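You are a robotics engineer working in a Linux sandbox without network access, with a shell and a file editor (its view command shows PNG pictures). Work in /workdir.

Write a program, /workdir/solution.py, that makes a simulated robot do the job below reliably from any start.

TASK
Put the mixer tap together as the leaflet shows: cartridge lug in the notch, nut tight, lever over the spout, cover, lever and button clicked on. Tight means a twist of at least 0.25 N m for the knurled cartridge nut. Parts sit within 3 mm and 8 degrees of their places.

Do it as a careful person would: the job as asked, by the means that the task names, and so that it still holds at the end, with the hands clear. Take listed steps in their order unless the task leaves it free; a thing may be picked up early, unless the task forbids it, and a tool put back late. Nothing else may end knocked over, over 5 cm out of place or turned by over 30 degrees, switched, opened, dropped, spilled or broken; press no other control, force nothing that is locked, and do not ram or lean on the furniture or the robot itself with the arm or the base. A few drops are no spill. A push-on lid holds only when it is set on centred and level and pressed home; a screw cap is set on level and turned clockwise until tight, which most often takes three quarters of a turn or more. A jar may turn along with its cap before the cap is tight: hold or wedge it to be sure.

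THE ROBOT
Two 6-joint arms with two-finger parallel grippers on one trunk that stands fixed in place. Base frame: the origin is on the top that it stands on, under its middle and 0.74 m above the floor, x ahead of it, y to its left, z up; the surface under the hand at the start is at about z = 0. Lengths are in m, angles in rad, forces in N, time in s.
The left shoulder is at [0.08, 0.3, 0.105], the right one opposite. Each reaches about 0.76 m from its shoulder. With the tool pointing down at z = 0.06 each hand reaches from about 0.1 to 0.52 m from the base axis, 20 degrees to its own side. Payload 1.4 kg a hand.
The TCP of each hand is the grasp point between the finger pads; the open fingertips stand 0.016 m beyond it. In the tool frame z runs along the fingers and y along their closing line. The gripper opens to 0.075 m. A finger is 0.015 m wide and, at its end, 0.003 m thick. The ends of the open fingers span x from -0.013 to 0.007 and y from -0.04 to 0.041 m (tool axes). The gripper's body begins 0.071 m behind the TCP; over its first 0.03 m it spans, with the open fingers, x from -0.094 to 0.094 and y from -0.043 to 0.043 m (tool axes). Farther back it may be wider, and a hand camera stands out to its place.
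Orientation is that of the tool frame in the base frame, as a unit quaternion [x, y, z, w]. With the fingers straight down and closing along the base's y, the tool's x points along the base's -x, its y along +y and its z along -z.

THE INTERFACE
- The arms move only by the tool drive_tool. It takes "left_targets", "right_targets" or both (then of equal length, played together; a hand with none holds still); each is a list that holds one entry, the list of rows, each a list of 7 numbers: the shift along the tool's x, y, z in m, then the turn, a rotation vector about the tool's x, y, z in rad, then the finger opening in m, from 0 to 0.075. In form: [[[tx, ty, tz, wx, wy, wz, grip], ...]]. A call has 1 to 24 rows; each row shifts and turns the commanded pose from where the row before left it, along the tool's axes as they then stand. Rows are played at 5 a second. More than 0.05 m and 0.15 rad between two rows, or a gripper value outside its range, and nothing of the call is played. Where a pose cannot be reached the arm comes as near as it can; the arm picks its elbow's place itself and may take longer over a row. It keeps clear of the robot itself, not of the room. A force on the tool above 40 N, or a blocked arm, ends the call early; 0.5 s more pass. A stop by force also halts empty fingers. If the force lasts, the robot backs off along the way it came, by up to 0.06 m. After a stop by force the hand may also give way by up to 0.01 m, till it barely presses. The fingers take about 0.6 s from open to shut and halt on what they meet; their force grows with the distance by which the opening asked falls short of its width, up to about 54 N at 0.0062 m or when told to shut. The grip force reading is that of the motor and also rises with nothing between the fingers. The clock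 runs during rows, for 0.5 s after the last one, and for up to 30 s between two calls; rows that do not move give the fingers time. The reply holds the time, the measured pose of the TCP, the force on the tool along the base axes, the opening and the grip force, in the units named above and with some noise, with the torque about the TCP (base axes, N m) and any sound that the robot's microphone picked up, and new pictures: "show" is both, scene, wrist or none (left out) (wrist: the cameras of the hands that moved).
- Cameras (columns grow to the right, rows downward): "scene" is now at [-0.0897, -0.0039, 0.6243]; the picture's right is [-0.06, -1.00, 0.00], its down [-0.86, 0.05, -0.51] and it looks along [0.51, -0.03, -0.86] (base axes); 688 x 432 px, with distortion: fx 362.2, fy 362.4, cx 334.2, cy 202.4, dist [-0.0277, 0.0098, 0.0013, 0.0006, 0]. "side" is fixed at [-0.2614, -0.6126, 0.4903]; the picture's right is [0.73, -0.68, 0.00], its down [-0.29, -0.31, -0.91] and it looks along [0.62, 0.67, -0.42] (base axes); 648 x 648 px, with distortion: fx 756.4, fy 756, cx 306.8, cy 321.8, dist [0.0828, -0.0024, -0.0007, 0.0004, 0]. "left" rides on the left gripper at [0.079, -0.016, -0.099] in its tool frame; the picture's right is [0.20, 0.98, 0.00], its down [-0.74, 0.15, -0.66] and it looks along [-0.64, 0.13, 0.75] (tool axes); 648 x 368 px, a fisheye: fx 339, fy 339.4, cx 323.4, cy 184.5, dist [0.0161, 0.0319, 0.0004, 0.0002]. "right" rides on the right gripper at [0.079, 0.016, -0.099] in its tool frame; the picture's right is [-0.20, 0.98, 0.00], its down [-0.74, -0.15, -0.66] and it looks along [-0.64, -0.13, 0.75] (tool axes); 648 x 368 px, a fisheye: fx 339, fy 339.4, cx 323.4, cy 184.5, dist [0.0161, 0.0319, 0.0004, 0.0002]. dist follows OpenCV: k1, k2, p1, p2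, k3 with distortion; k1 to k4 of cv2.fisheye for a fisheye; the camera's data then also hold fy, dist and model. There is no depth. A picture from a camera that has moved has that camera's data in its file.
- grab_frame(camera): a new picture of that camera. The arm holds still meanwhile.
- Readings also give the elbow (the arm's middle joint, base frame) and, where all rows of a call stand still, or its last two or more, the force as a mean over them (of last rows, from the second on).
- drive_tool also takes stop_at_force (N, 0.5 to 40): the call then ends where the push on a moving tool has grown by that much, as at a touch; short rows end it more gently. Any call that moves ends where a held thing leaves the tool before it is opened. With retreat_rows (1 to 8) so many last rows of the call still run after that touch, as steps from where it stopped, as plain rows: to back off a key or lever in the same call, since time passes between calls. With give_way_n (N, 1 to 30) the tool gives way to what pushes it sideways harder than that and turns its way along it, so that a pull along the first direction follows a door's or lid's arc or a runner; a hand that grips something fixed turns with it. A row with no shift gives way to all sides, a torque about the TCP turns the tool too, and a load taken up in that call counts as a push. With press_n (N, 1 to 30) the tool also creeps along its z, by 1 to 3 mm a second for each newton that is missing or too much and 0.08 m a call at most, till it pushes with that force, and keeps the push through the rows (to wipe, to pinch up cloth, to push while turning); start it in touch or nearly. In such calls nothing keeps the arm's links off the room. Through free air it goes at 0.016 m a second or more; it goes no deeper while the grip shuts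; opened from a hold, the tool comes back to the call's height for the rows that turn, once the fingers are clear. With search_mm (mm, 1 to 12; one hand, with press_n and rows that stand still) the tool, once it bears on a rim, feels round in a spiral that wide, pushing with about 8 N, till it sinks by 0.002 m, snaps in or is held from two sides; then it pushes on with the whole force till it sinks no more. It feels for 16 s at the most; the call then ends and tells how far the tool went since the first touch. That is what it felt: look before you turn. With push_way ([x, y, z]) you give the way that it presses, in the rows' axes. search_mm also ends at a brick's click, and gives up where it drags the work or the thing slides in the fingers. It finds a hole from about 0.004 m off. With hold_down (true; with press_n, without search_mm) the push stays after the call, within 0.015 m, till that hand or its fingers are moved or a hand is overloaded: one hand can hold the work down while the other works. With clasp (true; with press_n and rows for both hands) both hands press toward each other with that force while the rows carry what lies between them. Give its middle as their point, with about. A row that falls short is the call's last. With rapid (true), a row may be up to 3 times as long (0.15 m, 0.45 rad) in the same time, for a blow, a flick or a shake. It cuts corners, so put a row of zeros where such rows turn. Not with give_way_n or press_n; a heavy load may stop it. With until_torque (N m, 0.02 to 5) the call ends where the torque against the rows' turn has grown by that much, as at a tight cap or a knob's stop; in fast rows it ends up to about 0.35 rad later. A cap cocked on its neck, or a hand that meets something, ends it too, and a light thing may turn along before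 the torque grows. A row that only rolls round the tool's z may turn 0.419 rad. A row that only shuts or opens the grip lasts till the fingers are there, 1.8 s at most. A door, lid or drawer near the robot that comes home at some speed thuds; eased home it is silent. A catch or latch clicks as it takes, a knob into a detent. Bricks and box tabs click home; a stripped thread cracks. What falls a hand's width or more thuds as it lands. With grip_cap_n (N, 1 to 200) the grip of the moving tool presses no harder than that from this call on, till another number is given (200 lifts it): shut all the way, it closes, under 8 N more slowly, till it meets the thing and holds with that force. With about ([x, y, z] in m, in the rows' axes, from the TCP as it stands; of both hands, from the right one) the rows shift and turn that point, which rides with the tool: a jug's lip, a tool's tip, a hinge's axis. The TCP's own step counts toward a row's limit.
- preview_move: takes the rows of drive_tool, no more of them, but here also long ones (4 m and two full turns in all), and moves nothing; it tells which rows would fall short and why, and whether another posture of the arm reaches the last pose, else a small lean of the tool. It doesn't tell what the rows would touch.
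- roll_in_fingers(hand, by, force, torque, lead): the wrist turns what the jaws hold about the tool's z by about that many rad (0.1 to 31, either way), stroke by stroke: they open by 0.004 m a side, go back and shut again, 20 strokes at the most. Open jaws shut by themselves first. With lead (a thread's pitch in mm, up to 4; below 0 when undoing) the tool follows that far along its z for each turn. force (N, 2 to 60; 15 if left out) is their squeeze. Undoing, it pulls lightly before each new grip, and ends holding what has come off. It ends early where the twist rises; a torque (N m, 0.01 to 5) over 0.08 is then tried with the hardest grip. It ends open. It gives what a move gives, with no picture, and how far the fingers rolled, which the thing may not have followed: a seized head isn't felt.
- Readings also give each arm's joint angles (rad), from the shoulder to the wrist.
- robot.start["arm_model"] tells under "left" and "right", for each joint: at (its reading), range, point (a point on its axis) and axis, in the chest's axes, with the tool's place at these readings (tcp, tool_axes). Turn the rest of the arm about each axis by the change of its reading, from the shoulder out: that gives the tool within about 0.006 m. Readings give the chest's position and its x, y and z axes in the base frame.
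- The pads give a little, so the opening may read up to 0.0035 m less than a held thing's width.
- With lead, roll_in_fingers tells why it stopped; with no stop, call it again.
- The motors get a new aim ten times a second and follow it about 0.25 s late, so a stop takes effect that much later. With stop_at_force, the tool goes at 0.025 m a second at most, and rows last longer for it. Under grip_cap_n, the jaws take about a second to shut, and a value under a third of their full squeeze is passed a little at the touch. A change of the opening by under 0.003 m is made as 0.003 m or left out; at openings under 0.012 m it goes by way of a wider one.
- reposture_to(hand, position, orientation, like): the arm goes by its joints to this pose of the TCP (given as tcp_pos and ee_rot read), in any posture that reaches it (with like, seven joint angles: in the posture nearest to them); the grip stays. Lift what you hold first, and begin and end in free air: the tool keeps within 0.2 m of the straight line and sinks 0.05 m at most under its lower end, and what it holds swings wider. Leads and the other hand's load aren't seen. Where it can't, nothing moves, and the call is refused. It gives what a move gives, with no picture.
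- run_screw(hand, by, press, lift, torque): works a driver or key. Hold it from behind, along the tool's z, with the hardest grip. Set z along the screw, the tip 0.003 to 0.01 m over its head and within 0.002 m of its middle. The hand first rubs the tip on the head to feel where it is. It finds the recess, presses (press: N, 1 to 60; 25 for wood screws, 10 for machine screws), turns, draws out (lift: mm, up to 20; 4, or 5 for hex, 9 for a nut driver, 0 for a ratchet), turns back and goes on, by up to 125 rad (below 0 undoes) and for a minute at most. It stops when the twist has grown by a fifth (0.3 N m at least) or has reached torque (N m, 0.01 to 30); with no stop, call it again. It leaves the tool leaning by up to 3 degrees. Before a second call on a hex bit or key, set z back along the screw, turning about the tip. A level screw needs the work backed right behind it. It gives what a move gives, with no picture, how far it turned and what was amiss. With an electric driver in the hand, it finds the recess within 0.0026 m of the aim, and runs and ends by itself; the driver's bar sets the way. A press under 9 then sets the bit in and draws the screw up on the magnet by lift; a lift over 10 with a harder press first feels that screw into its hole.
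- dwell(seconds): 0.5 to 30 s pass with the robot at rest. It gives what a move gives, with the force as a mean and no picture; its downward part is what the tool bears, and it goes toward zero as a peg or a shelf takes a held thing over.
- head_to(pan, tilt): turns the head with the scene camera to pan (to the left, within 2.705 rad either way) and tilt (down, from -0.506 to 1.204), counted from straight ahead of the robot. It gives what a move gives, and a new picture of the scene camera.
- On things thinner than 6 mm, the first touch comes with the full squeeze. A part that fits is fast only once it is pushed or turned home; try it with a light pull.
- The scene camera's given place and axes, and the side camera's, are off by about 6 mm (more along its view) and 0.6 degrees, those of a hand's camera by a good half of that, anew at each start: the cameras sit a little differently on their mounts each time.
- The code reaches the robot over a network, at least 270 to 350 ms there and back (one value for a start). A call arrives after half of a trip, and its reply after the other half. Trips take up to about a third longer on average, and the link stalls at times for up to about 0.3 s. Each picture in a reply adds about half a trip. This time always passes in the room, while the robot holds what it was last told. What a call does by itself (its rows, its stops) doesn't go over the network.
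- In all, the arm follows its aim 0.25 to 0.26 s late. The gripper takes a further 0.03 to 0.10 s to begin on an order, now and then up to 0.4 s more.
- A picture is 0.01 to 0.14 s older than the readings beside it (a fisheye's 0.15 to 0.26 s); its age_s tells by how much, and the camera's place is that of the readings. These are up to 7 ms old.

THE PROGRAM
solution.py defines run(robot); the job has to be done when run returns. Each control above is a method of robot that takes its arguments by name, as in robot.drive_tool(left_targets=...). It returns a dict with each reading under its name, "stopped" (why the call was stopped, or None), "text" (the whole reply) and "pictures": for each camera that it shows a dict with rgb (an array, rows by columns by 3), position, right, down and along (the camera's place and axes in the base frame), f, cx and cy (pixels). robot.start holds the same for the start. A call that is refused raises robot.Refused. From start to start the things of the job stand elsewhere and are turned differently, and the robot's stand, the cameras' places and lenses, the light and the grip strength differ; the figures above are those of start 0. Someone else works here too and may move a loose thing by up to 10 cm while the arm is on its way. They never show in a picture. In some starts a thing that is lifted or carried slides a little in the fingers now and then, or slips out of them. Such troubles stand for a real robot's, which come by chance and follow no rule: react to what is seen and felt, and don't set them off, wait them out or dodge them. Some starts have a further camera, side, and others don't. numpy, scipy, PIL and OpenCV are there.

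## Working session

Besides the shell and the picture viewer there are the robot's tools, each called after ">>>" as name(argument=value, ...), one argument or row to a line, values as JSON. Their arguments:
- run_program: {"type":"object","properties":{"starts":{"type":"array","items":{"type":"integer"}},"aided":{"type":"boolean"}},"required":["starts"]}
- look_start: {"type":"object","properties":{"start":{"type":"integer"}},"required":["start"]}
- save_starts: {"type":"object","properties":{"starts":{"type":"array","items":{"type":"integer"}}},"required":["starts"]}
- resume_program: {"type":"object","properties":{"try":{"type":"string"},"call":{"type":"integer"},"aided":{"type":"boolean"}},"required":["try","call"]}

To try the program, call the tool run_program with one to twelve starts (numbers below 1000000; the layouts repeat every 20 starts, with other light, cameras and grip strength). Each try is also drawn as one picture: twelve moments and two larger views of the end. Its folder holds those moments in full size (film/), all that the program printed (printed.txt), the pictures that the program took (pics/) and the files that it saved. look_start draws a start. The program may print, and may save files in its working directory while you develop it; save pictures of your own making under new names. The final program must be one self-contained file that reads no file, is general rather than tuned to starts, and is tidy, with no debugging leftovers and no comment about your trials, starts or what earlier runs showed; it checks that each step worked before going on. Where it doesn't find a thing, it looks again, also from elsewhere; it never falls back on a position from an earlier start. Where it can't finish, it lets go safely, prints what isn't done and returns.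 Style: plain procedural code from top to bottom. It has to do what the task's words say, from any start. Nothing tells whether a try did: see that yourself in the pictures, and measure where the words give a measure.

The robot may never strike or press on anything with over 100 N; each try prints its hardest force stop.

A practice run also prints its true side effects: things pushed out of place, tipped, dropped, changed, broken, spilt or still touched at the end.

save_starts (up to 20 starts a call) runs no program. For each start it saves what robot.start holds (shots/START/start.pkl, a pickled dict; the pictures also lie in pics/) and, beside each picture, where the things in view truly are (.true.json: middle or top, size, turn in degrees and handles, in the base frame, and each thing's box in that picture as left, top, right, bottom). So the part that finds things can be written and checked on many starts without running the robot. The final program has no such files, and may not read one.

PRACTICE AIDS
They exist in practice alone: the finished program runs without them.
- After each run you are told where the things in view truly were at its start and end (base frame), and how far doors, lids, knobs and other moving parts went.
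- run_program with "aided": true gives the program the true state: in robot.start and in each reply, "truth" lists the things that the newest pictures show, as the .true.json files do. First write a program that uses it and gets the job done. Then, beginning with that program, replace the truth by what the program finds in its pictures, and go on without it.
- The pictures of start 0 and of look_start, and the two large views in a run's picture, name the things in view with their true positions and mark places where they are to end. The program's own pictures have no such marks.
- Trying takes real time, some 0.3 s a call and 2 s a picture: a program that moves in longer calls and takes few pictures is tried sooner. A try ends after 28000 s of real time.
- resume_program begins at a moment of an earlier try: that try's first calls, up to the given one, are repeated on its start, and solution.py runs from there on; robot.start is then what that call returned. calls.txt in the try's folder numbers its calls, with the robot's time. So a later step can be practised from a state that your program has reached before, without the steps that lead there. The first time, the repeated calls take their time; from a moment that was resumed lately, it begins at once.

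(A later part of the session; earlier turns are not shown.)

```bash
cd /workdir; cat src/e_motion.py src/f_plan.py
```

```text
# ---------------------------------------------------------------- keeping clear

LINK_BALLS = np.array([[0, 0, 0, -70, 60], [0, 0, 0, 0, 62]] + [[1, 0, 0, z, 46] for z in (60, 110, 160, 210, 264)]
                      + [[2, 20, 0, 45, 48]] + [[2, x, 0, 60, 36] for x in (75, 120, 165, 205)]
                      + [[3, 0, 0, 0, 42], [3, 0, 0, -70, 42], [3, 45, 0, -70, 36], [5, 0, 0, -45, 38],
                         [6, 79, 0, -99, 26]])  # link, place, radius
ARM_BALLS = len(LINK_BALLS)
BODY_BALLS = np.array([[x, y, -90, 26] for x in (-70, -40, -5) for y in (-22, 22)] + [[40, 0, -108, 20]])
FINGER_BALLS = np.array([[1, 1, 11, 5], [-3, 2, 0, 8], [-14, 3, -12, 10], [-2, 3, -16, 10], [-6, 8, -38, 14],
                         [-34, 6, -38, 16], [-6, 11, -60, 16], [-44, 10, -60, 18], [-76, 11, -62, 18]])
POLE = np.array([[0.03 - 0.2 * z, 0, z, 0.065 if z < 0.1 else 0.04] for z in np.arange(0.02, 0.62, 0.05)])
FOOT_PLATES = np.array([[0.07, y + aside, 0.04, 0.055] for y in (-0.3, 0.3) for aside in (-0.08, 0, 0.08)])


def other_hand(hand):
    return HANDS[hand == "left"]


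def held_by(hand):
    return next((name for name in PARTS if PARENT[name] == hand), None)


def load_balls(name):
    """Balls that fill a part, in its own axes."""
    balls = [[0, 0, z, outer] for _, _, outer, z0, z1 in SHAPES[name]["tubes"]
             for z in np.linspace(min(z0 + outer / 2, z1), max(z1 - outer / 2, z0), 2)]
    return np.array(balls + [[x * MM, 0, 19 * MM, 11 * MM] for x in (35, 55, 76) if name == "lever"])


def arm_balls(hand, q, opening, load=None):
    frames = links(hand, q)
    balls = [np.r_[put(frames[link], np.array(rest[:3]) * MM), rest[3] * MM] for link, *rest in LINK_BALLS.tolist()]
    fingers = FINGER_BALLS * MM + [0, opening / 2, 0, 0]
    own = np.vstack([BODY_BALLS * MM, fingers, fingers * [1, -1, 1, 1]])
    if load:
        carried = load_balls(load[0])
        own = np.vstack([own, np.c_[put(load[1], carried[:, :3]), carried[:, 3]]])
    return np.vstack([balls, np.c_[put(frames[6], own[:, :3]), own[:, 3]]])


def load_of(hand):
    name = held_by(hand)
    return name and (name, LOCAL[name])


def gap(some, others):
    return (np.linalg.norm(some[:, None, :3] - others[:, :3], axis=2) - some[:, 3:] - others[:, 3]).min()


def surroundings(hand, skip=(), alone=False):
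    """What an arm has to keep clear of: the things that no hand holds, the robot's trunk and the other arm."""
    things = [(SHAPES[name], inv(pose(name))) for name in ("tap", "rod stand", *PARTS)
              if name not in skip and PARENT[name] not in HANDS]
    other = other_hand(hand)
    balls = arm_balls(other, true_joints(other), NOW[other + " opening"], load_of(other))
    return things, np.vstack([POLE, FOOT_PLATES, balls[:2] if alone else balls + [0, 0, 0, 0.03]])


def safe_floor():
    """The height that the hands keep above: that of the tallest thing whose place is not known."""
    return 0.1 if missing("tap") or missing("rod stand") else 0.06 if any(map(missing, PARTS)) else TRAY_FLOOR


def clearance(hand, q, opening, around, load=None, floor=0.0):
    """The room between an arm and: the floor (for all but the fingertips, a tray's rim), the robot, the postures that
    the robot would not take, the leaflet that leans back behind the trays, and each thing."""
    balls = arm_balls(hand, q, opening, load)
    moving, radius = balls[5:, :3], balls[5:, 3]
    rim = 0.013 * (np.linalg.norm(moving - tool_at(hand, q)[:3, 3], axis=1) > 0.04 + opening / 4)
    x, y = NOW.get("leaflet", (1, 0))
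    before = (x + 0.7 * moving[:, 2] - moving[:, 0]) / np.hypot(1, 0.7)
    beside = np.maximum(np.abs(moving[:, 1] - y) - 0.215, moving[:, 2] - 0.27)
    return np.array([(moving[:, 2] - radius - rim).min() - floor, gap(balls[5:], around[1]), gap(balls[14:], balls[:6]) - 0.018,
                     min((0.3 * np.abs(q - barred).max() - 0.04 for barred in NOW[hand + " barred"]), default=1),
                     (np.maximum(before, beside) - radius).min(),
                     *((distance(model, put(T, moving)) - radius).min() for model, T in around[0])])


def route(hand, goal, room=0.025):
    """Joint waypoints to a goal. Near either end the room may be as small as it is there."""
    start, around, floor = true_joints(hand), surroundings(hand), safe_floor()
    opening = max(NOW[hand + " opening"], NOW[hand + " grip"])

    def free(q):
        return clearance(hand, q, opening, around, load_of(hand), floor)

    def needed(q):
        return np.minimum(room, np.minimum(*(there + 0.04 * np.abs(q - end).max() for end, there in ends)))

    def open_way(a, b):
        way = np.linspace(a, b, int(np.abs(a - b).max() / 0.05) + 2)
        return all(np.all(free(q) > needed(q)) for q in RANDOM.permutation(way))

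    ends = [(q, free(q) - 0.002) for q in (start, goal)]
    if open_way(start, goal):
        return [goal]
    for size in (0.15, 0.3, 0.5, 0.8):
        lift = [0, -size / 2, -size / 2, 0, 0, 0]
        ways = [[np.clip(q + lift + RANDOM.normal(0, size / 2, 6), LOWEST + 0.1, HIGHEST - 0.1) for q in middles]
                for middles in ([(start + goal) / 2], [start], [goal], [start, goal]) for _ in range(30)]
        for way in sorted(ways, key=lambda w: np.linalg.norm(np.diff([start, *w, goal], axis=0), axis=1).sum()):
            if all(map(open_way, [start] + way, way + [goal])):
                return way + [goal]
    raise Trouble(f"the {hand} arm finds no free way")


# ---------------------------------------------------------------- moving
# The joints stick: they trail their aim by DRAG, and a short kick of the aim beyond BREAKAWAY makes them creep.
# Both grow with the lever of the arm's weight.

DRAG = np.array([0.45, 1.0, 0.9, 0.95, 0.95, 1.05]) * DEG
SAG = np.array([0, 0.25, 0.1, 0, 0, 0]) * DEG
BREAKAWAY = {hand: np.array([[1.05, 2.1, 1.8, 1.8, 1.55, 1.4], [0.9, 1.9, 1.45, 1.25, 1.55, 1.45]]) * DEG for hand in HANDS}


def extra_lever(hand, q):
    """How much farther than usual the TCP stands out from each joint."""
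    return np.minimum(-point_jacobian(hand, q)[2] - [0, 0.33, 0.28, 0.04, 0, 0], 0.13)


def drag(hand, q):
    return np.maximum(DRAG + extra_lever(hand, q) * [0, 3.3 * DEG, 0, 0, 0, 0], 0.4 * DEG)


def steps_to(hand, q):
    """The steps of the tool, each short enough for a row, that take the arm's aim to these joint readings."""
    here, goal = tool_at(hand, NOW[hand + " aim"]), tool_at(hand, q)
    d = twist(inv(here) @ goal)
    count = int(max(np.linalg.norm(d[:3]) / 0.048, np.linalg.norm(d[3:]) / 0.145)) + 1
    way = [between(here, goal, i / count) for i in range(count + 1)]
    return [twist(inv(a) @ b).tolist() for a, b in zip(way, way[1:])]


def play(hand, aims, grip=None, **options):
    """Leads the arm's aim through these joint readings, at least one row for each."""
    NOW[hand + " grip"] = grip = float(np.clip(NOW[hand + " grip"] if grip is None else grip, 0, 0.075))
    rows = []
    for q in np.clip(aims, LOWEST, HIGHEST):
        rows += [[*step, grip] for step in steps_to(hand, q)]
        NOW[hand + " aim"] = q
    for first in range(0, len(rows), 24):
        reply = NOW["robot"].drive_tool(**{hand + "_targets": [rows[first:first + 24]]}, **options)
        take_reply(reply)
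        name, fell_short = held_by(hand), "out of reach" in reply["text"]
        if "snap" in reply["text"]:
            NOW["clicked"] = name
        if fell_short:
            NOW[hand + " barred"].append(true_joints(hand))
        if fell_short or reply["stopped"]:
            NOW[hand + " aim"], NOW[hand + " stopped"] = NOW[hand + " joints"], True
            if name:
                take_reply(NOW["robot"].dwell(seconds=1.5))
        if name and NOW[hand + " opening"] < WIDTH[name] - 0.006:
            lose(name)
            raise Trouble(f"the {name} slipped out of the fingers")
        if fell_short or reply["stopped"]:
            raise Trouble(f"the {hand} arm was stopped ({reply['stopped'] or 'out of reach'})")


def restate_aim(hand):
    """After a stop the arm's aim is only roughly known, so it is set anew once the hand is in free air."""
    NOW[hand + " aim"] = np.clip(rest(hand), LOWEST + 0.02, HIGHEST - 0.02)
    T = read_pose(hand, NOW[hand + " aim"])
    try:
        take_reply(NOW["robot"].reposture_to(hand=hand, position=T[:3, 3].tolist(), like=NOW["reply"][hand + "_joint angles"],
                                             orientation=Rotation.from_matrix(T[:3, :3]).as_quat().tolist()))
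    except NOW["robot"].Refused:
        pass


def rest(hand):
    """The aim at which the joints stay where they are."""
    return NOW[hand + " joints"] - SAG


def set_grip(hand, opening, **options):
    play(hand, [NOW[hand + " aim"]] * 2, opening, **options)


def aim_for(hand, q):
    """The aim that brings a joint without friction to these true angles."""
    return q - yielding(hand, q) - joint_error(hand) - SAG


def follow(hand, path, grip=None):
    """Moves through true joint angles, with the aim so far ahead as the joints drag. Where the arm then stands tells
    where its aim really is."""
    if np.isnan(path).any():
        raise Trouble(f"the {hand} arm cannot reach there")
    way = np.clip(np.diff([true_joints(hand), *path], axis=0) / (0.15 * DEG), -1, 1)
    aims = np.array([aim_for(hand, q) for q in path]) + way * BACKLASH * np.eye(6)[0]
    leads = aims + way * drag(hand, path[-1])
    play(hand, [*leads, leads[-1], aims[-1]], grip)
    miss = np.clip(rest(hand) - aims[-1], -0.75 * DEG, 0.75 * DEG) * np.abs(way[-1])
    NOW[hand + " aim"] = NOW[hand + " aim"] + 0.22 * miss


def travel(hand, goal, grip=None, room=0.025):
    """Goes to true joint angles by a free way."""
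    if joint_room(goal) < -0.1:
        raise Trouble(f"the {hand} arm cannot reach there")
    if NOW.pop(hand + " stopped", False):
        restate_aim(hand)
    path, a = [], true_joints(hand)
    for b in route(hand, goal, room):
        for count in range(1, 80):
            way = np.linspace(a, b, count + 1)
            steps = np.array([twist(inv(tool_at(hand, p)) @ tool_at(hand, q)) for p, q in zip(way, way[1:])])
            if np.linalg.norm(steps[:, :3], axis=1).max() < 0.036 and np.linalg.norm(steps[:, 3:], axis=1).max() < 0.11:
                break
        path, a = path + list(way[1:]), b
    if len(path) > 1:
        path.insert(-1, 0.3 * path[-2] + 0.7 * path[-1])
    follow(hand, path, grip)


def glide(hand, goal, step=0.008):
    """Moves the tool along a straight line."""
    start = pose(hand)
    d = twist(inv(start) @ goal)
    count = int(max(np.linalg.norm(d[:3]) / step, np.linalg.norm(d[3:]) / 0.06)) + 1
    follow(hand, [joints_near(hand, between(start, goal, (i + 1) / count)) for i in range(count)])


def kick(hand, wanted):
    """Makes the joints creep by these small angles, and learns how hard each has to be kicked."""
    before, way = NOW[hand + " joints"], np.sign(wanted) * (np.abs(wanted) > 0.04 * DEG)
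    wanted *= min(1, 0.9 * DEG / np.abs(wanted).max())
    wanted[0] += abs(way[0]) * NOW[hand + " slack"] + way[0] * BACKLASH
    entry = (way > 0).astype(int), np.arange(6)
    needed = BREAKAWAY[hand][entry] + extra_lever(hand, before) * ([0, 5, 3, 5, 0, 0] - 3 * way) * DEG
    lead = way * np.maximum(needed, 0.5 * DEG) + np.abs(way) * wanted / 0.6
    for joint in np.argsort(np.abs(wanted))[:-1]:
        if len(steps_to(hand, rest(hand) + lead)) > 1:
            lead[joint] = way[joint] = wanted[joint] = 0
    play(hand, [rest(hand) + lead, rest(hand) + wanted])
    short = way * (wanted - NOW[hand + " joints"] + before)
    BREAKAWAY[hand][entry] = np.clip(BREAKAWAY[hand][entry] + np.clip(0.5 * short, -0.3 * DEG, 0.12 * DEG), DRAG, 3.2 * DRAG)


def settle(hand, goal, within, rounds, point=np.eye(4)):
    """Creeps until a frame that rides on the tool has the goal pose, minding its place more than its turn.

    Gives how far it then is from there, in the base's axes.
    """
    for _ in range(rounds):
        here = pose(hand) @ point
        scale = np.array([1, 1, 0.7, 0.05, 0.05, 0.05])
        miss = twist(inv(here) @ goal) * scale
        if np.linalg.norm(miss) < within:
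            break
        J = scale[:, None] * (adjoint(inv(here)) @ jacobian(hand, true_joints(hand)))
        cost = np.diag([0.02, 0.02, 0.02, 0.008, 0.008, 0.004]) * min(1, 1.5 * MM / np.linalg.norm(miss))
        kick(hand, np.linalg.solve(J.T @ J + cost ** 2, J.T @ miss))
    return (pose(hand) @ point - goal)[:3, 3]


STIFFNESS = np.array([70, 80, 80, 15, 15, 15])  # N m for each radian by which a joint lags its aim


def bear(hand, tools, spot, force, hold=2, **options):
    """Leads the tool through these poses while it pushes down at a spot with this force."""
    path = np.array([joints_for(hand, tool) for tool in tools])
    way = np.clip(np.diff(path, axis=0, prepend=path[:1]) / (0.15 * DEG), -1, 1)
    load = np.r_[0, 0, -force, -force * spot[1], force * spot[0], 0]
    aims = [aim_for(hand, q) + jacobian(hand, q).T @ load / STIFFNESS for q in path]
    play(hand, [*(aims + way * 0.85 * DRAG)] + aims[-1:] * hold, **options)


# ---------------------------------------------------------------- choosing grips and views

def by_part(*values, unit=MM):
    return {name: np.multiply(value, unit) for name, value in zip(PARTS, values)}


#                  seal, cartridge, nut, cover, lever, button, rod
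TIPS = by_part(5.5, 29, 8, 12, 7, 3, 82)  # the height of the fingertips on the part
WIDTH = by_part(34.5, 24.2, 50.4, 57.2, 42, 19, 13.4)  # its width there
SQUEEZE = by_part(25, 40, 25, 200, 200, 200, 200, unit=1)  # the most that the fingers press on it, in newtons
RIM = by_part(112, 112, 154, 154, 154, 169, 72)  # the height on the tap at which its foot meets the first rim
RELEASE = by_part(108.5, 96, 107.5, 100, 138, 163, 58)  # that at which it is let go
SEAT = by_part(84, 96, 108, 100, 138, 163, 35)  # that at which it comes to rest
TUBE = -44 * MM
PARKED = {hand: np.array([side * 0.35, -0.1, 1.1, 1.35, 0, 0]) for hand, side in zip(HANDS, (1, -1))}


def seat(name, height):
    """The pose on the tap of a part whose foot is at this height."""
    return shift(TUBE if name == "rod" else 0, 0, height)


def grip_frame(name, yaw, lean):
    """The pose of a leaning tool in the axes of the part that it holds."""
    height = TIPS[name] + 0.005 * np.cos(lean) + max(0.0055 * np.sin(lean) + 0.001, -0.009 * np.sin(lean))
    return upright(0, 0, height, yaw) @ turn(1, -lean) @ DOWN @ shift(-0.002, 0, -0.010)


def open_for(name, play_room):
    return min(WIDTH[name] + play_room, 0.075)


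def ease(hand, tool, rise, opening, around):
    """How comfortably an arm holds a pose and rises from it: above 0 where it has room to spare."""
    joints = [joints_for(hand, shift(z=z) @ tool) for z in (0, rise)]
    room = (min(map(joint_room, joints)) - 0.07) / 0.23
    if room < -0.3:
        return -1.0
    free = (min(clearance(hand, q, opening, around, floor=-0.005).min() for q in joints) - 0.002) / 0.01
    low, high = sorted((min(room, 1), min(free, 1)))
    return low * (1 + 0.3 * max(high, 0))


def ease_to_take(hand, name, tool, around):
    return ease(hand, tool, 0.045, open_for(name, 0.026), around)


def best_goal(hand, name, grip, goals, around):
    """The ease and the one of these poses at which a hand with this grip best lets a part go."""
    rises = [RIM[name] + 0.015 - goal[2, 3] if goal[2, 3] > 0.03 else 0.045 for goal in goals]
    eases = [ease(hand, goal @ grip, rise, open_for(name, 0.01), around) for goal, rise in zip(goals, rises)]
    return max(zip(eases, goals), key=lambda option: option[0], default=(-1.0, None))


def turned_every_way(T):
    return [T @ turn(2, yaw * DEG) for yaw in range(0, 360, 10)]


def goals_on_tap(name):
    T = pose("tap") @ seat(name, RELEASE[name])
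    return [T] if name in KEYED else turned_every_way(T)


def grips(name, place):
    """The leans and grips for a part that has this pose. One that lies is taken slantwise from its top end, the
    fingertips clear of the floor, so that the hand can turn it upright."""
    if not lying(place):
        return [(lean, grip_frame(name, yaw, lean)) for lean in np.arange(10, 56, 5) * DEG
                for yaw in np.arange(0, 360, 10) * DEG if name != "lever" or abs(np.sin(yaw)) < 0.55]
    down, lift = np.arctan2(-place[2, 1], -place[2, 0]), inv(place) @ shift(z=max(0.011 - WIDTH[name] / 2, 0)) @ place
    return [(s * lean, lift @ grip_frame(name, down + np.pi * (s < 0), s * lean)) for lean in np.arange(45, 86, 5) * DEG for s in (-1, 1)]


def choose_grip(name, place, goals):
    """The worth, hand and grip that do best for bringing a part from a pose to one of the goals."""
    best = 0, None, None
    for hand in HANDS:
        around, put_ease = surroundings(hand, skip=(name,), alone=True), {}
        for lean, grip in grips(name, place):
            take_ease = ease_to_take(hand, name, place @ grip, around)
            if take_ease > 0:
                if lean not in put_ease or name in KEYED:
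                    put_ease[lean] = best_goal(hand, name, grip, goals, around)[0]
                worth = min(take_ease, put_ease[lean]) + 0.1 * max(take_ease, put_ease[lean]) + 1.5 - abs(lean)
                if put_ease[lean] > 0 and worth > best[0]:
                    best = worth, hand, grip
    return best


def free_spots(name):
    """For each tray, the place on it with the most room for a part; for the rod, its stand."""
    if name == "rod":
        return [pose("rod stand")]
    spots = []
    for tray in TRAYS:
        grid = put(pose(tray), np.array([(x, y, 15) for x in (-50, -25, 0, 25, 50) for y in (-30, 0, 30)]) * MM)
        room = np.min([distance(model, put(T, grid)) for model, T in surroundings("left", skip=(name,))[0]], 0)
        best = np.argmax(np.minimum(room, 0.11) - 0.2 * np.linalg.norm(grid - pose(tray)[:3, 3], axis=1))
        spots.append(shift(*grid[best, :2], TRAY_FLOOR))
    return spots


def standing_places(name):
    return [T for spot in free_spots(name) for T in turned_every_way(spot)]


def stopovers(name):
    """Poses on the trays from which a part can well be brought to the tap."""
    places = [spot @ turn(2, yaw * DEG) for spot in free_spots(name) for yaw in range(0, 360, 30 if name in KEYED else 360)]
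    worths = [choose_grip(name, place, goals_on_tap(name))[0] for place in places]
    places = [place for place, worth in zip(places, worths) if worth > 0.75 * max(worths)]
    return places if name in KEYED else [T for place in places for T in turned_every_way(place)]


def viewing_joints(hand, spot, away, worth):
    """Joint angles at which a hand's camera sees a spot past its fingers, from about this far away.

    Among the poses with room around them it takes the one of most worth(way, q), `way` pointing to the camera.
    Where the spot is too near the arm's foot, the camera is aimed beyond it.
    """
    around, floor = surroundings(hand), safe_floor()
    for beyond in (0, 0.05, 0.1):
        draws, options = RANDOM.uniform((-np.pi, 0.15, -1.5, 0.9, 0.05), (np.pi, 1.4, 1.5, 1.5, 0.3), (5000, 5)), []
        for bearing, height, roll, far, aside in draws:
            toward = shift(beyond) @ upright(*spot, bearing) @ turn(1, np.pi / 2 + height) @ turn(2, np.pi / 2 + roll)
            q = joints_for(hand, toward @ shift(z=-far * away) @ turn(0, -aside) @ inv(LOCAL[hand + " camera"]))
            if joint_room(q) > 0.1:
                options.append((worth(-toward[:3, 2], q) - far, q))
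        for _, q in sorted(options, key=lambda option: -option[0]):
            if clearance(hand, q, 0.075, around, floor=floor).min() > 0.03:
                return q
    raise Trouble(f"the {hand} hand finds no viewpoint")
```

```bash
cd /workdir; cat src/g_steps.py
```

```text
# ---------------------------------------------------------------- looking about

def park(hand):
    if np.abs(true_joints(hand) - PARKED[hand]).max() > 0.1:
        travel(hand, PARKED[hand], 0 if held_by(hand) else 0.075)


def free_hand_near(spot):
    hand = HANDS[int(spot[1] < 0)]
    return other_hand(hand) if held_by(hand) else hand


def view(hand, spot, away=0.28, worth=None):
    """Takes a hand's camera to a viewpoint on a spot, by default one high up and unlike the last. Gives the picture."""
    def fresh(way, q):
        return way[2] + min(1.5, *(np.linalg.norm(q - before) for before in NOW[hand + " views"][-4:]))

    park(other_hand(hand))
    NOW[hand + " views"].append(viewing_joints(hand, spot, away, worth or fresh))
    travel(hand, NOW[hand + " views"][-1], 0.075, 0.035)
    return photograph(hand)


def find_trays_and_tap():
    """Looks with the scene camera; where that is not enough, with the arms out of the way and the head turned."""
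    robot = NOW["robot"]
    look("scene")
    for pan in (0, 0.3, -0.3):
        if not any(map(missing, (*TRAYS, "tap"))):
            return
        for hand in HANDS:
            park(hand)
        picture = robot.head_to(pan=pan, tilt=0.95)["pictures"]["scene"]
        place_scene_camera(picture)
        look("scene", picture=picture)
    if "leaflet" not in NOW:
        raise Trouble("the trays are not to be seen")


def calibrate():
    """Learns the errors of each arm from a few unlike views of its tray and of the tap."""
    find_trays_and_tap()
    for hand in HANDS:
        while len(NOW[hand + " views"]) < 4:
            name = "tap" if len(NOW[hand + " views"]) == 2 and not missing("tap") else hand + " tray"
            picture = view(hand, pose(name)[:3, 3])
            fit(picture, hand + " camera", [hand + " fingers"])
            look(hand, picture=picture)


def survey(needed):
    """Makes sure where everything is. What is missing is sought from new viewpoints, first where it was last seen."""
    find_trays_and_tap()
    middle = np.array([NOW["leaflet"][0] - 0.17, NOW["leaflet"][1]])
    for attempt in range(9):
        lost = [name for name in ("tap", *PARTS) if PARENT[name] is None and missing(name)]
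        if not lost:
            return
        spot = middle + [0, (0.25, -0.25, 0)[attempt % 3]]
        if attempt < 3 and LOST_AT[lost[0]]:
            spot = LOST_AT[lost[0]][-1][:2]
        elif attempt < 3 and lost[0] in PARTS:
            spot = middle + [0, 0.25 if lost[0] in PARTS[:3] else -0.25]
        hand = free_hand_near(spot)
        look(hand, picture=view(hand, (*spot, 0.02)))
    for name in ("tap", needed):
        if missing(name):
            raise Trouble(f"the {name} is not to be found")


def find_lug():
    """Looks at the cartridge from one side after another till its black lug shows against the white."""
    angles, sides = np.arange(0, 360, 5) * DEG, []
    outward = np.c_[-np.cos(angles), -np.sin(angles), 0 * angles]

    def new_side(way, q):
        return min(np.linalg.norm(way - side) for side in sides or [(0, np.sign(spot[1]), 0)]) - abs(way[2] - 0.7)

    for _ in range(6):
        spot = put(pose("cartridge"), np.array([0, 0, 0.02]))
        hand = free_hand_near(spot)
        picture = view(hand, spot, 0.2, new_side)
        look(hand, "cartridge", picture)
        points, seen = outward * 0.0176 + [0, 0, 0.019], relative("cartridge", hand + " camera")
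        way = inv(seen)[:3, 3] - points
        facing = np.sum(outward * way, 1) > 0.3 * np.linalg.norm(way, axis=1)
        facing &= unhidden(hand + " camera", "cartridge", put(pose("cartridge"), points))
        light = colours(picture, project(picture, put(seen, points))[None], 0.7)[0].mean(1)
        dark = facing & (light < 0.4 * np.median(light[facing]) if facing.any() else False)
        if dark.sum() >= 3:
            turned = np.angle(np.exp(1j * angles[dark]).sum())
            believe("cartridge", PARENT["cartridge"], LOCAL["cartridge"] @ turn(2, turned), spread(5, 0.5, 0.5, 6))
            return look(hand, "cartridge", picture)
        towards = pose(hand + " camera")[:3, 3] - spot
        sides.append(towards / np.linalg.norm(towards))
    raise Trouble("the cartridge's lug is not to be seen")


# ---------------------------------------------------------------- handling a part

def rise(hand, height=0.045):
    glide(hand, shift(z=height) @ pose(hand), 0.012)


def reach_for(name, hand, grip):
    """Brings the open fingers round a part from above."""
    def tool(height):
        return shift(z=height) @ pose(name) @ grip

    needed = PARENT[name] or name
    park(other_hand(hand))
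    travel(hand, joints_near(hand, tool(0.045)), open_for(name, 0.026))
    look(hand, needed)
    if missing(name) or ease_to_take(hand, name, tool(0), surroundings(hand, skip=(name,), alone=True)) < -0.3:
        raise Trouble(f"there is no room to grip the {name}")
    glide(hand, tool(0.002))
    look(hand, needed)
    settle(hand, tool(0), 1.0 * MM, 8)
    if np.abs(settle(hand, tool(0), 2.5 * MM, 4)).max() > 3.5 * MM:
        raise Trouble(f"the fingers do not get round the {name}")


def fetch(name):
    """Picks a part up with a grip that leads to the tap, or else to a stopover."""
    NOW["lug unseen"] = name == "cartridge" and lying(pose(name))
    if name == "cartridge" and not NOW["lug unseen"]:
        find_lug()
    for goals in (standing_places,) if NOW["lug unseen"] else (goals_on_tap, stopovers, standing_places):
        _, hand, grip = choose_grip(name, pose(name), goals(name))
        if hand:
            break
    else:
        raise Trouble(f"the {name} is out of reach")
    loosen(name, spread(0, 0, 0, 4))
    reach_for(name, hand, grip)
    set_grip(hand, 0, grip_cap_n=float(SQUEEZE[name]))
    if abs(NOW[hand + " opening"] - WIDTH[name] + 0.001) > 0.004:
        lose(name)
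        raise Trouble(f"the fingers missed the {name}")
    rehang(name, hand)
    NOW["clicked"] = None
    LOCAL[name] = shift(y=-put(LOCAL[name], np.array([0, 0, TIPS[name] + 0.005]))[1]) @ LOCAL[name]
    loosen(name, spread(0.7, 0.4, 1.2, 1.5))
    rise(hand)
    look(hand)


def move_to(name, goal, within, rounds):
    """Creeps until a held part has this pose. Gives how far aside it then is."""
    return np.linalg.norm(settle(PARENT[name], goal, within, rounds, LOCAL[name])[:2])


def tool_for(name, goal):
    return goal @ inv(LOCAL[name])


def let_go(name, parent, local, covariance):
    """Opens the fingers and draws them up."""
    hand = PARENT[name]
    believe(name, parent, local, covariance)
    set_grip(hand, open_for(name, 0.01))
    rise(hand)


def set_down(name):
    """Stands a held part on a tray, at a stopover if it can."""
    hand = PARENT[name]
    for goals in (stopovers, standing_places):
        comfort, goal = best_goal(hand, name, inv(LOCAL[name]), goals(name), surroundings(hand, alone=True))
        if comfort > -0.25:
            break
    else:
        raise Trouble(f"there is no place to put the {name} down")
    park(other_hand(hand))
    travel(hand, joints_near(hand, tool_for(name, shift(z=0.045) @ goal)))
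    look(hand)
    move_to(name, shift(z=0.04) @ goal, 1.0 * MM, 5)
    glide(hand, tool_for(name, shift(z=0.005) @ goal))
    move_to(name, goal, 1.0 * MM, 6)
    let_go(name, None, goal, spread(2, 0.3, 0.2, 3))
    look(hand, name)


# ---------------------------------------------------------------- fitting a part to the tap

#                  seal, cartridge, nut, cover, lever, button, rod
NARROWS = by_part([], [], [120], [131], [], [], [])  # heights short of a further narrow rim
TOUCH = by_part(108.5, 102.5, 107.5, 101, 138, 163, 58)  # the height down to which a part goes without a push
CLICKING = ("cover", "lever", "button")
NUT_PITCH, NUT_TRAVEL = 1.5 * MM, 4.5 * MM
PECKS = np.array([(0, 0), (1.5, 0), (-1.5, 0), (0, 1.3), (0, -1.3), (3, 0), (-3, 0), (1.8, 1.5), (-1.8, -1.5), (1.8, -1.5),
                  (-1.8, 1.5)]) * MM  # along and across the line of sight


def over_seat(name, height):
    """The pose of a held part over its place, with its foot at this height. A round one keeps its yaw."""
    T = shift(*NOW["aside"]) @ pose("tap") @ seat(name, height)
    return T if name in KEYED else T @ turn(2, heading(pose(name)) - heading(T))


def height_on_tap(name):
    return relative(name, "tap")[2, 3]


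def look_across(name):
    """Lets the free hand look at a held part from the side, since the holder's own camera judges its distance poorly."""
    def side_on(way, q):
        eye = (tool_at(hand, q) @ LOCAL[hand + " camera"])[:3, 3]
        return abs(way @ pose(PARENT[name])[:3, 1]) + unhidden(hand + " camera", name, points, eye).mean()

    hand = other_hand(PARENT[name])
    points = put(pose("tap") @ seat(name, RIM[name]), np.outer([0.002, 0.01, 0.02], [0, 0, 1]))
    with suppress(Trouble):
        travel(hand, viewing_joints(hand, points[1], 0.2, side_on), 0.075, 0.035)
    look(hand)
    park(hand)


def line_up(name, height):
    """Brings a held part exactly over its place."""
    NOW["aside"] = 0, 0
    glide(PARENT[name], tool_for(name, over_seat(name, height + 0.005)), 0.005)
    move_to(name, over_seat(name, height), 1.0 * MM, 4)
    look(PARENT[name], "tap")
    if name == "rod":
        look_across(name)
    move_to(name, over_seat(name, height), 0.5 * MM, 10)
    if move_to(name, over_seat(name, height), 1.0 * MM, 6) > 1.2 * MM:
        raise Trouble(f"the {name} does not line up")


def creep_down(name):
    """Gives whether a held part goes down without catching on a rim."""
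    top = height_on_tap(name)
    for height in np.linspace(top, TOUCH[name], int(abs(top - TOUCH[name]) / 0.0025) + 2)[1:]:
        move_to(name, over_seat(name, height), 0.6 * MM, 3)
        if height_on_tap(name) > height + 0.003:
            return False
    return True


def lower(name):
    """Lowers a held part. Where it catches, it is lifted, looked at again and tried a little to one side after another.

    If none of that helps, what is believed about the part and the tap is given up.
    """
    hand = PARENT[name]
    if creep_down(name):
        return
    above = height_on_tap(name) + 0.004
    move_to(name, over_seat(name, above), 0.6 * MM, 5)
    look(hand, "tap")
    look_across(name)
    x, y = (pose(name) - pose(hand + " camera"))[:2, 3]
    for peck in PECKS:
        NOW["aside"] = turn(2, np.arctan2(y, x))[:2, :2] @ peck
        move_to(name, over_seat(name, above), 0.5 * MM, 8)
        if creep_down(name):
            return
    if name != "rod":
        rise(hand)
        set_down(name)
        lose(name)
    lose("tap")
    raise Trouble(f"the {name} catches on the way in")


def push_home(name, forces, twists=(0, 0)):
    """Pushes a held part down ever harder, turning it by these degrees, till it clicks. Then it eases off, lest the
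    arm spring forward when the fingers open."""
    hand, goal = PARENT[name], over_seat(name, height_on_tap(name))
    tools = [tool_for(name, goal @ turn(2, angle * DEG)) for angle in twists]
    try:
        for force in forces:
            bear(hand, tools, goal[:3, 3], force)
            if NOW.get("clicked") == name:
                break
    finally:
        bear(hand, tools[-1:], goal[:3, 3], force / 2, hold=0)
        bear(hand, tools[-1:], goal[:3, 3], 0)


def sits_right(name, height):
    miss = np.abs(twist(inv(seat(name, height)) @ relative(name, "tap")))
    return miss[:3].max() < 0.0025 and tilt(LOCAL[name]) < 6 * DEG and (name not in KEYED or miss[5] < 7 * DEG)


def confirm(name, hand, height):
    """Sees that a part which has been let go sits at its place, from further viewpoints if need be."""
    for attempt in range(4):
        picture = view(hand, put(pose(name), np.array([0, 0, TIPS[name]])), 0.22) if attempt else photograph(hand)
        found = look(hand, picture=picture)
        if missing("tap"):
            survey(name)
        elif share(found.get(name, [])) > FOUND:
            if not sits_right(name, height):
                raise Trouble(f"the {name} does not sit right")
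            return
    lose(name)
    raise Trouble(f"the {name} is not on the tap")


def fit_part(name):
    """Brings a part from wherever it is to its place on the tap."""
    survey(name)
    if PARENT[name] == "tap" and sits_right(name, SEAT[name]) and (name not in CLICKING or NOW.get("clicked") == name):
        return confirm(name, free_hand_near(pose("tap")[:3, 3]), SEAT[name])
    if PARENT[name] not in HANDS:
        fetch(name)
    hand = PARENT[name]
    comfort, goal = best_goal(hand, name, inv(LOCAL[name]), goals_on_tap(name), surroundings(hand, alone=True))
    if comfort < -0.25 or NOW["lug unseen"]:
        set_down(name)
        raise Trouble(f"no grip on the {name} leads to the tap")
    park(other_hand(hand))
    travel(hand, joints_near(hand, tool_for(name, shift(z=RIM[name] + 0.02 - RELEASE[name]) @ goal)))
    look(hand, "tap")
    for height in (RIM[name] + 0.004, *NARROWS[name]):
        line_up(name, height)
    lower(name)
    if name == "rod":
        look_across(name)
        if np.linalg.norm((relative(name, "tap") - seat(name, 0))[:2, 3]) > 0.005:
            raise Trouble("the rod is beside its tube")
    if name == "cartridge":
        push_home(name, (8,), (0, 3, 5, 2, -2, -3, 0))
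        if height_on_tap(name) > SEAT[name] + 0.005:
            push_home(name, (8,), (0, 3, 6, 9, 12, 6, 0, -3, -6, -9, -4, 0))
        push_home(name, (18, 22), (0, 3, 5, 2, -2, -3, 0))
    if name in CLICKING:
        push_home(name, range(10, 41, 5))
        if NOW.get("clicked") != name:
            raise Trouble(f"the {name} does not click")
    let_go(name, "tap", seat(name, SEAT[name]), spread(1, 3, 1.5, 4))
    confirm(name, hand, SEAT[name])


def twist_on_tap(hand):
    """The torque about the tap's axis that holds the hand back from turning clockwise."""
    reply, arm = NOW["reply"], pose(hand)[:3, 3] - pose("tap")[:3, 3]
    return reply[hand + "_ft_torque"][2] + np.cross(arm, reply[hand + "_wrist_force"])[2]


def nut_seat():
    """The pose of the nut on the tap, as far down as it has been screwed."""
    return seat("nut", SEAT["nut"] - min(NUT_PITCH * NOW["nut turned"] / (2 * np.pi), NUT_TRAVEL))


def nut_tool(yaw, lean):
    return shift(*(pose("tap") @ nut_seat())[:3, 3]) @ grip_frame("nut", yaw, lean)


def longest_stroke():
    """The hand, the lean and the first and last yaw of the longest stroke that an arm can make round the nut."""
    yaws, best = np.arange(150, -151, -5) * DEG, (0, None)
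    for hand in HANDS:
        around = surroundings(hand, skip=("nut", "cartridge"), alone=True)
        for lean in np.arange(15, 46, 5) * DEG:
            start = 0
            for i, yaw in enumerate(yaws):
                if ease(hand, nut_tool(yaw, lean), -0.004, 0.066, around) < 0.05:
                    start = i + 1
                elif yaws[start] - yaw - 2 * lean + 2 > best[0]:
                    best = yaws[start] - yaw - 2 * lean + 2, (hand, lean, yaws[start], yaw)
    if best[1] is None or best[1][2] - best[1][3] < 0.5:
        raise Trouble("no arm has room to turn the nut")
    return best[1]


def screw_nut():
    """Runs the nut down in strokes of the whole arm about the tap's axis, the last of it in short steps till it is tight."""
    def hand_yaw():
        return heading(pose(hand) @ inv(grip_frame("nut", 0, lean)))

    def sweep(to):
        return [nut_tool(yaw, lean) for yaw in np.linspace(hand_yaw(), to, int(abs(hand_yaw() - to) / 0.13) + 2)]

    def regrip(yaw):
        play(hand, [rest(hand)], 0.066)
        if NOW.pop(hand + " stopped", False):
            restate_aim(hand)
        follow(hand, [joints_for(hand, T) for T in sweep(yaw)[1:]])
        look(hand, "tap")
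        settle(hand, nut_tool(yaw, lean), 1.5 * MM, 5)
        set_grip(hand, 0, grip_cap_n=200)
        if abs(NOW[hand + " opening"] - WIDTH["nut"]) > 0.004:
            raise Trouble("the fingers missed the nut")
        return hand_yaw()

    survey("nut")
    NOW.setdefault("nut turned", 0.0)
    hand, lean, first, last = longest_stroke()
    around = surroundings(hand, skip=("nut",), alone=True)
    tool = max((nut_tool(yaw, lean) for yaw in np.linspace(first, last, 9)), key=lambda T: ease_to_take(hand, "nut", T, around))
    reach_for("nut", hand, inv(pose("nut")) @ tool)
    axis, free_run = pose("tap")[:3, 3], 2 * np.pi * (NUT_TRAVEL / NUT_PITCH - 0.25)
    running, tight = True, False
    while not tight:
        if NOW["nut turned"] > 2 * free_run:
            raise Trouble("the nut does not get tight")
        believe("nut", "tap", nut_seat(), spread(0.5, 1.5, 0.5, 1))
        yaw = start = regrip(first)
        if running and NOW["nut turned"] < free_run - 0.3:
            try:
                bear(hand, sweep(max(last, yaw - free_run + NOW["nut turned"])), axis, 1.5, hold=0, until_torque=0.6)
            except Trouble:
                running = False
        else:
            twists = []
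            while yaw > last + 0.1 and not tight:
                growth = twists[-1] - min(np.median(twists[:5]), 0.2) if twists else 0.1
                tight, step = growth > 0.45, (7 if growth < 0.1 else 1.5) * DEG
                if not tight:
                    bear(hand, [nut_tool(yaw, lean), nut_tool(yaw - step, lean)], axis, 1.5, hold=0)
                    yaw -= step
                    twists.append(twist_on_tap(hand))
        NOW["nut turned"] += start - hand_yaw()
    play(hand, [rest(hand)])
    play(hand, [rest(hand)] * 2, 0.066)
    believe("nut", "tap", seat("nut", SEAT["nut"] - NUT_TRAVEL), spread(1, 3, 1.5, 4))
    loosen("tap", spread(0.5, 0, 0, 1))
    rise(hand)
    confirm("nut", hand, SEAT["nut"] - NUT_TRAVEL)


# ---------------------------------------------------------------- the job

def back_off(hand):
    """Takes a hand up from whatever it is at."""
    room = clearance(hand, true_joints(hand), NOW[hand + " opening"], surroundings(hand), load_of(hand))
    if room.min() < 0.03 and pose(hand)[2, 3] < 0.2:
        play(hand, [rest(hand)] * 2)
        if not held_by(hand):
            set_grip(hand, NOW[hand + " opening"] + 0.014)
        rise(hand)


def persist(step, *arguments):
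    """Tries a step till it works out, each time from where things then are."""
    failures = Trouble, NOW["robot"].Refused
    for _ in range(8):
        try:
            return step(*arguments)
        except failures as trouble:
            last = trouble
        for hand in HANDS:
            with suppress(*failures):
                back_off(hand)
    raise Trouble(last)


def clear_hands():
    for hand in HANDS:
        if held_by(hand):
            set_down(held_by(hand))
        park(hand)


def run(robot):
    begin(robot)
    to_do = list(PARTS)
    try:
        persist(calibrate)
        for name in PARTS:
            persist(fit_part, name)
            if name == "nut":
                persist(screw_nut)
            to_do.remove(name)
    except Trouble as trouble:
        print(f"Not done: {', '.join(to_do)}, since {trouble}.")
    try:
        persist(clear_hands)
    except Trouble as trouble:
        print(f"The hands are not clear, since {trouble}.")
```

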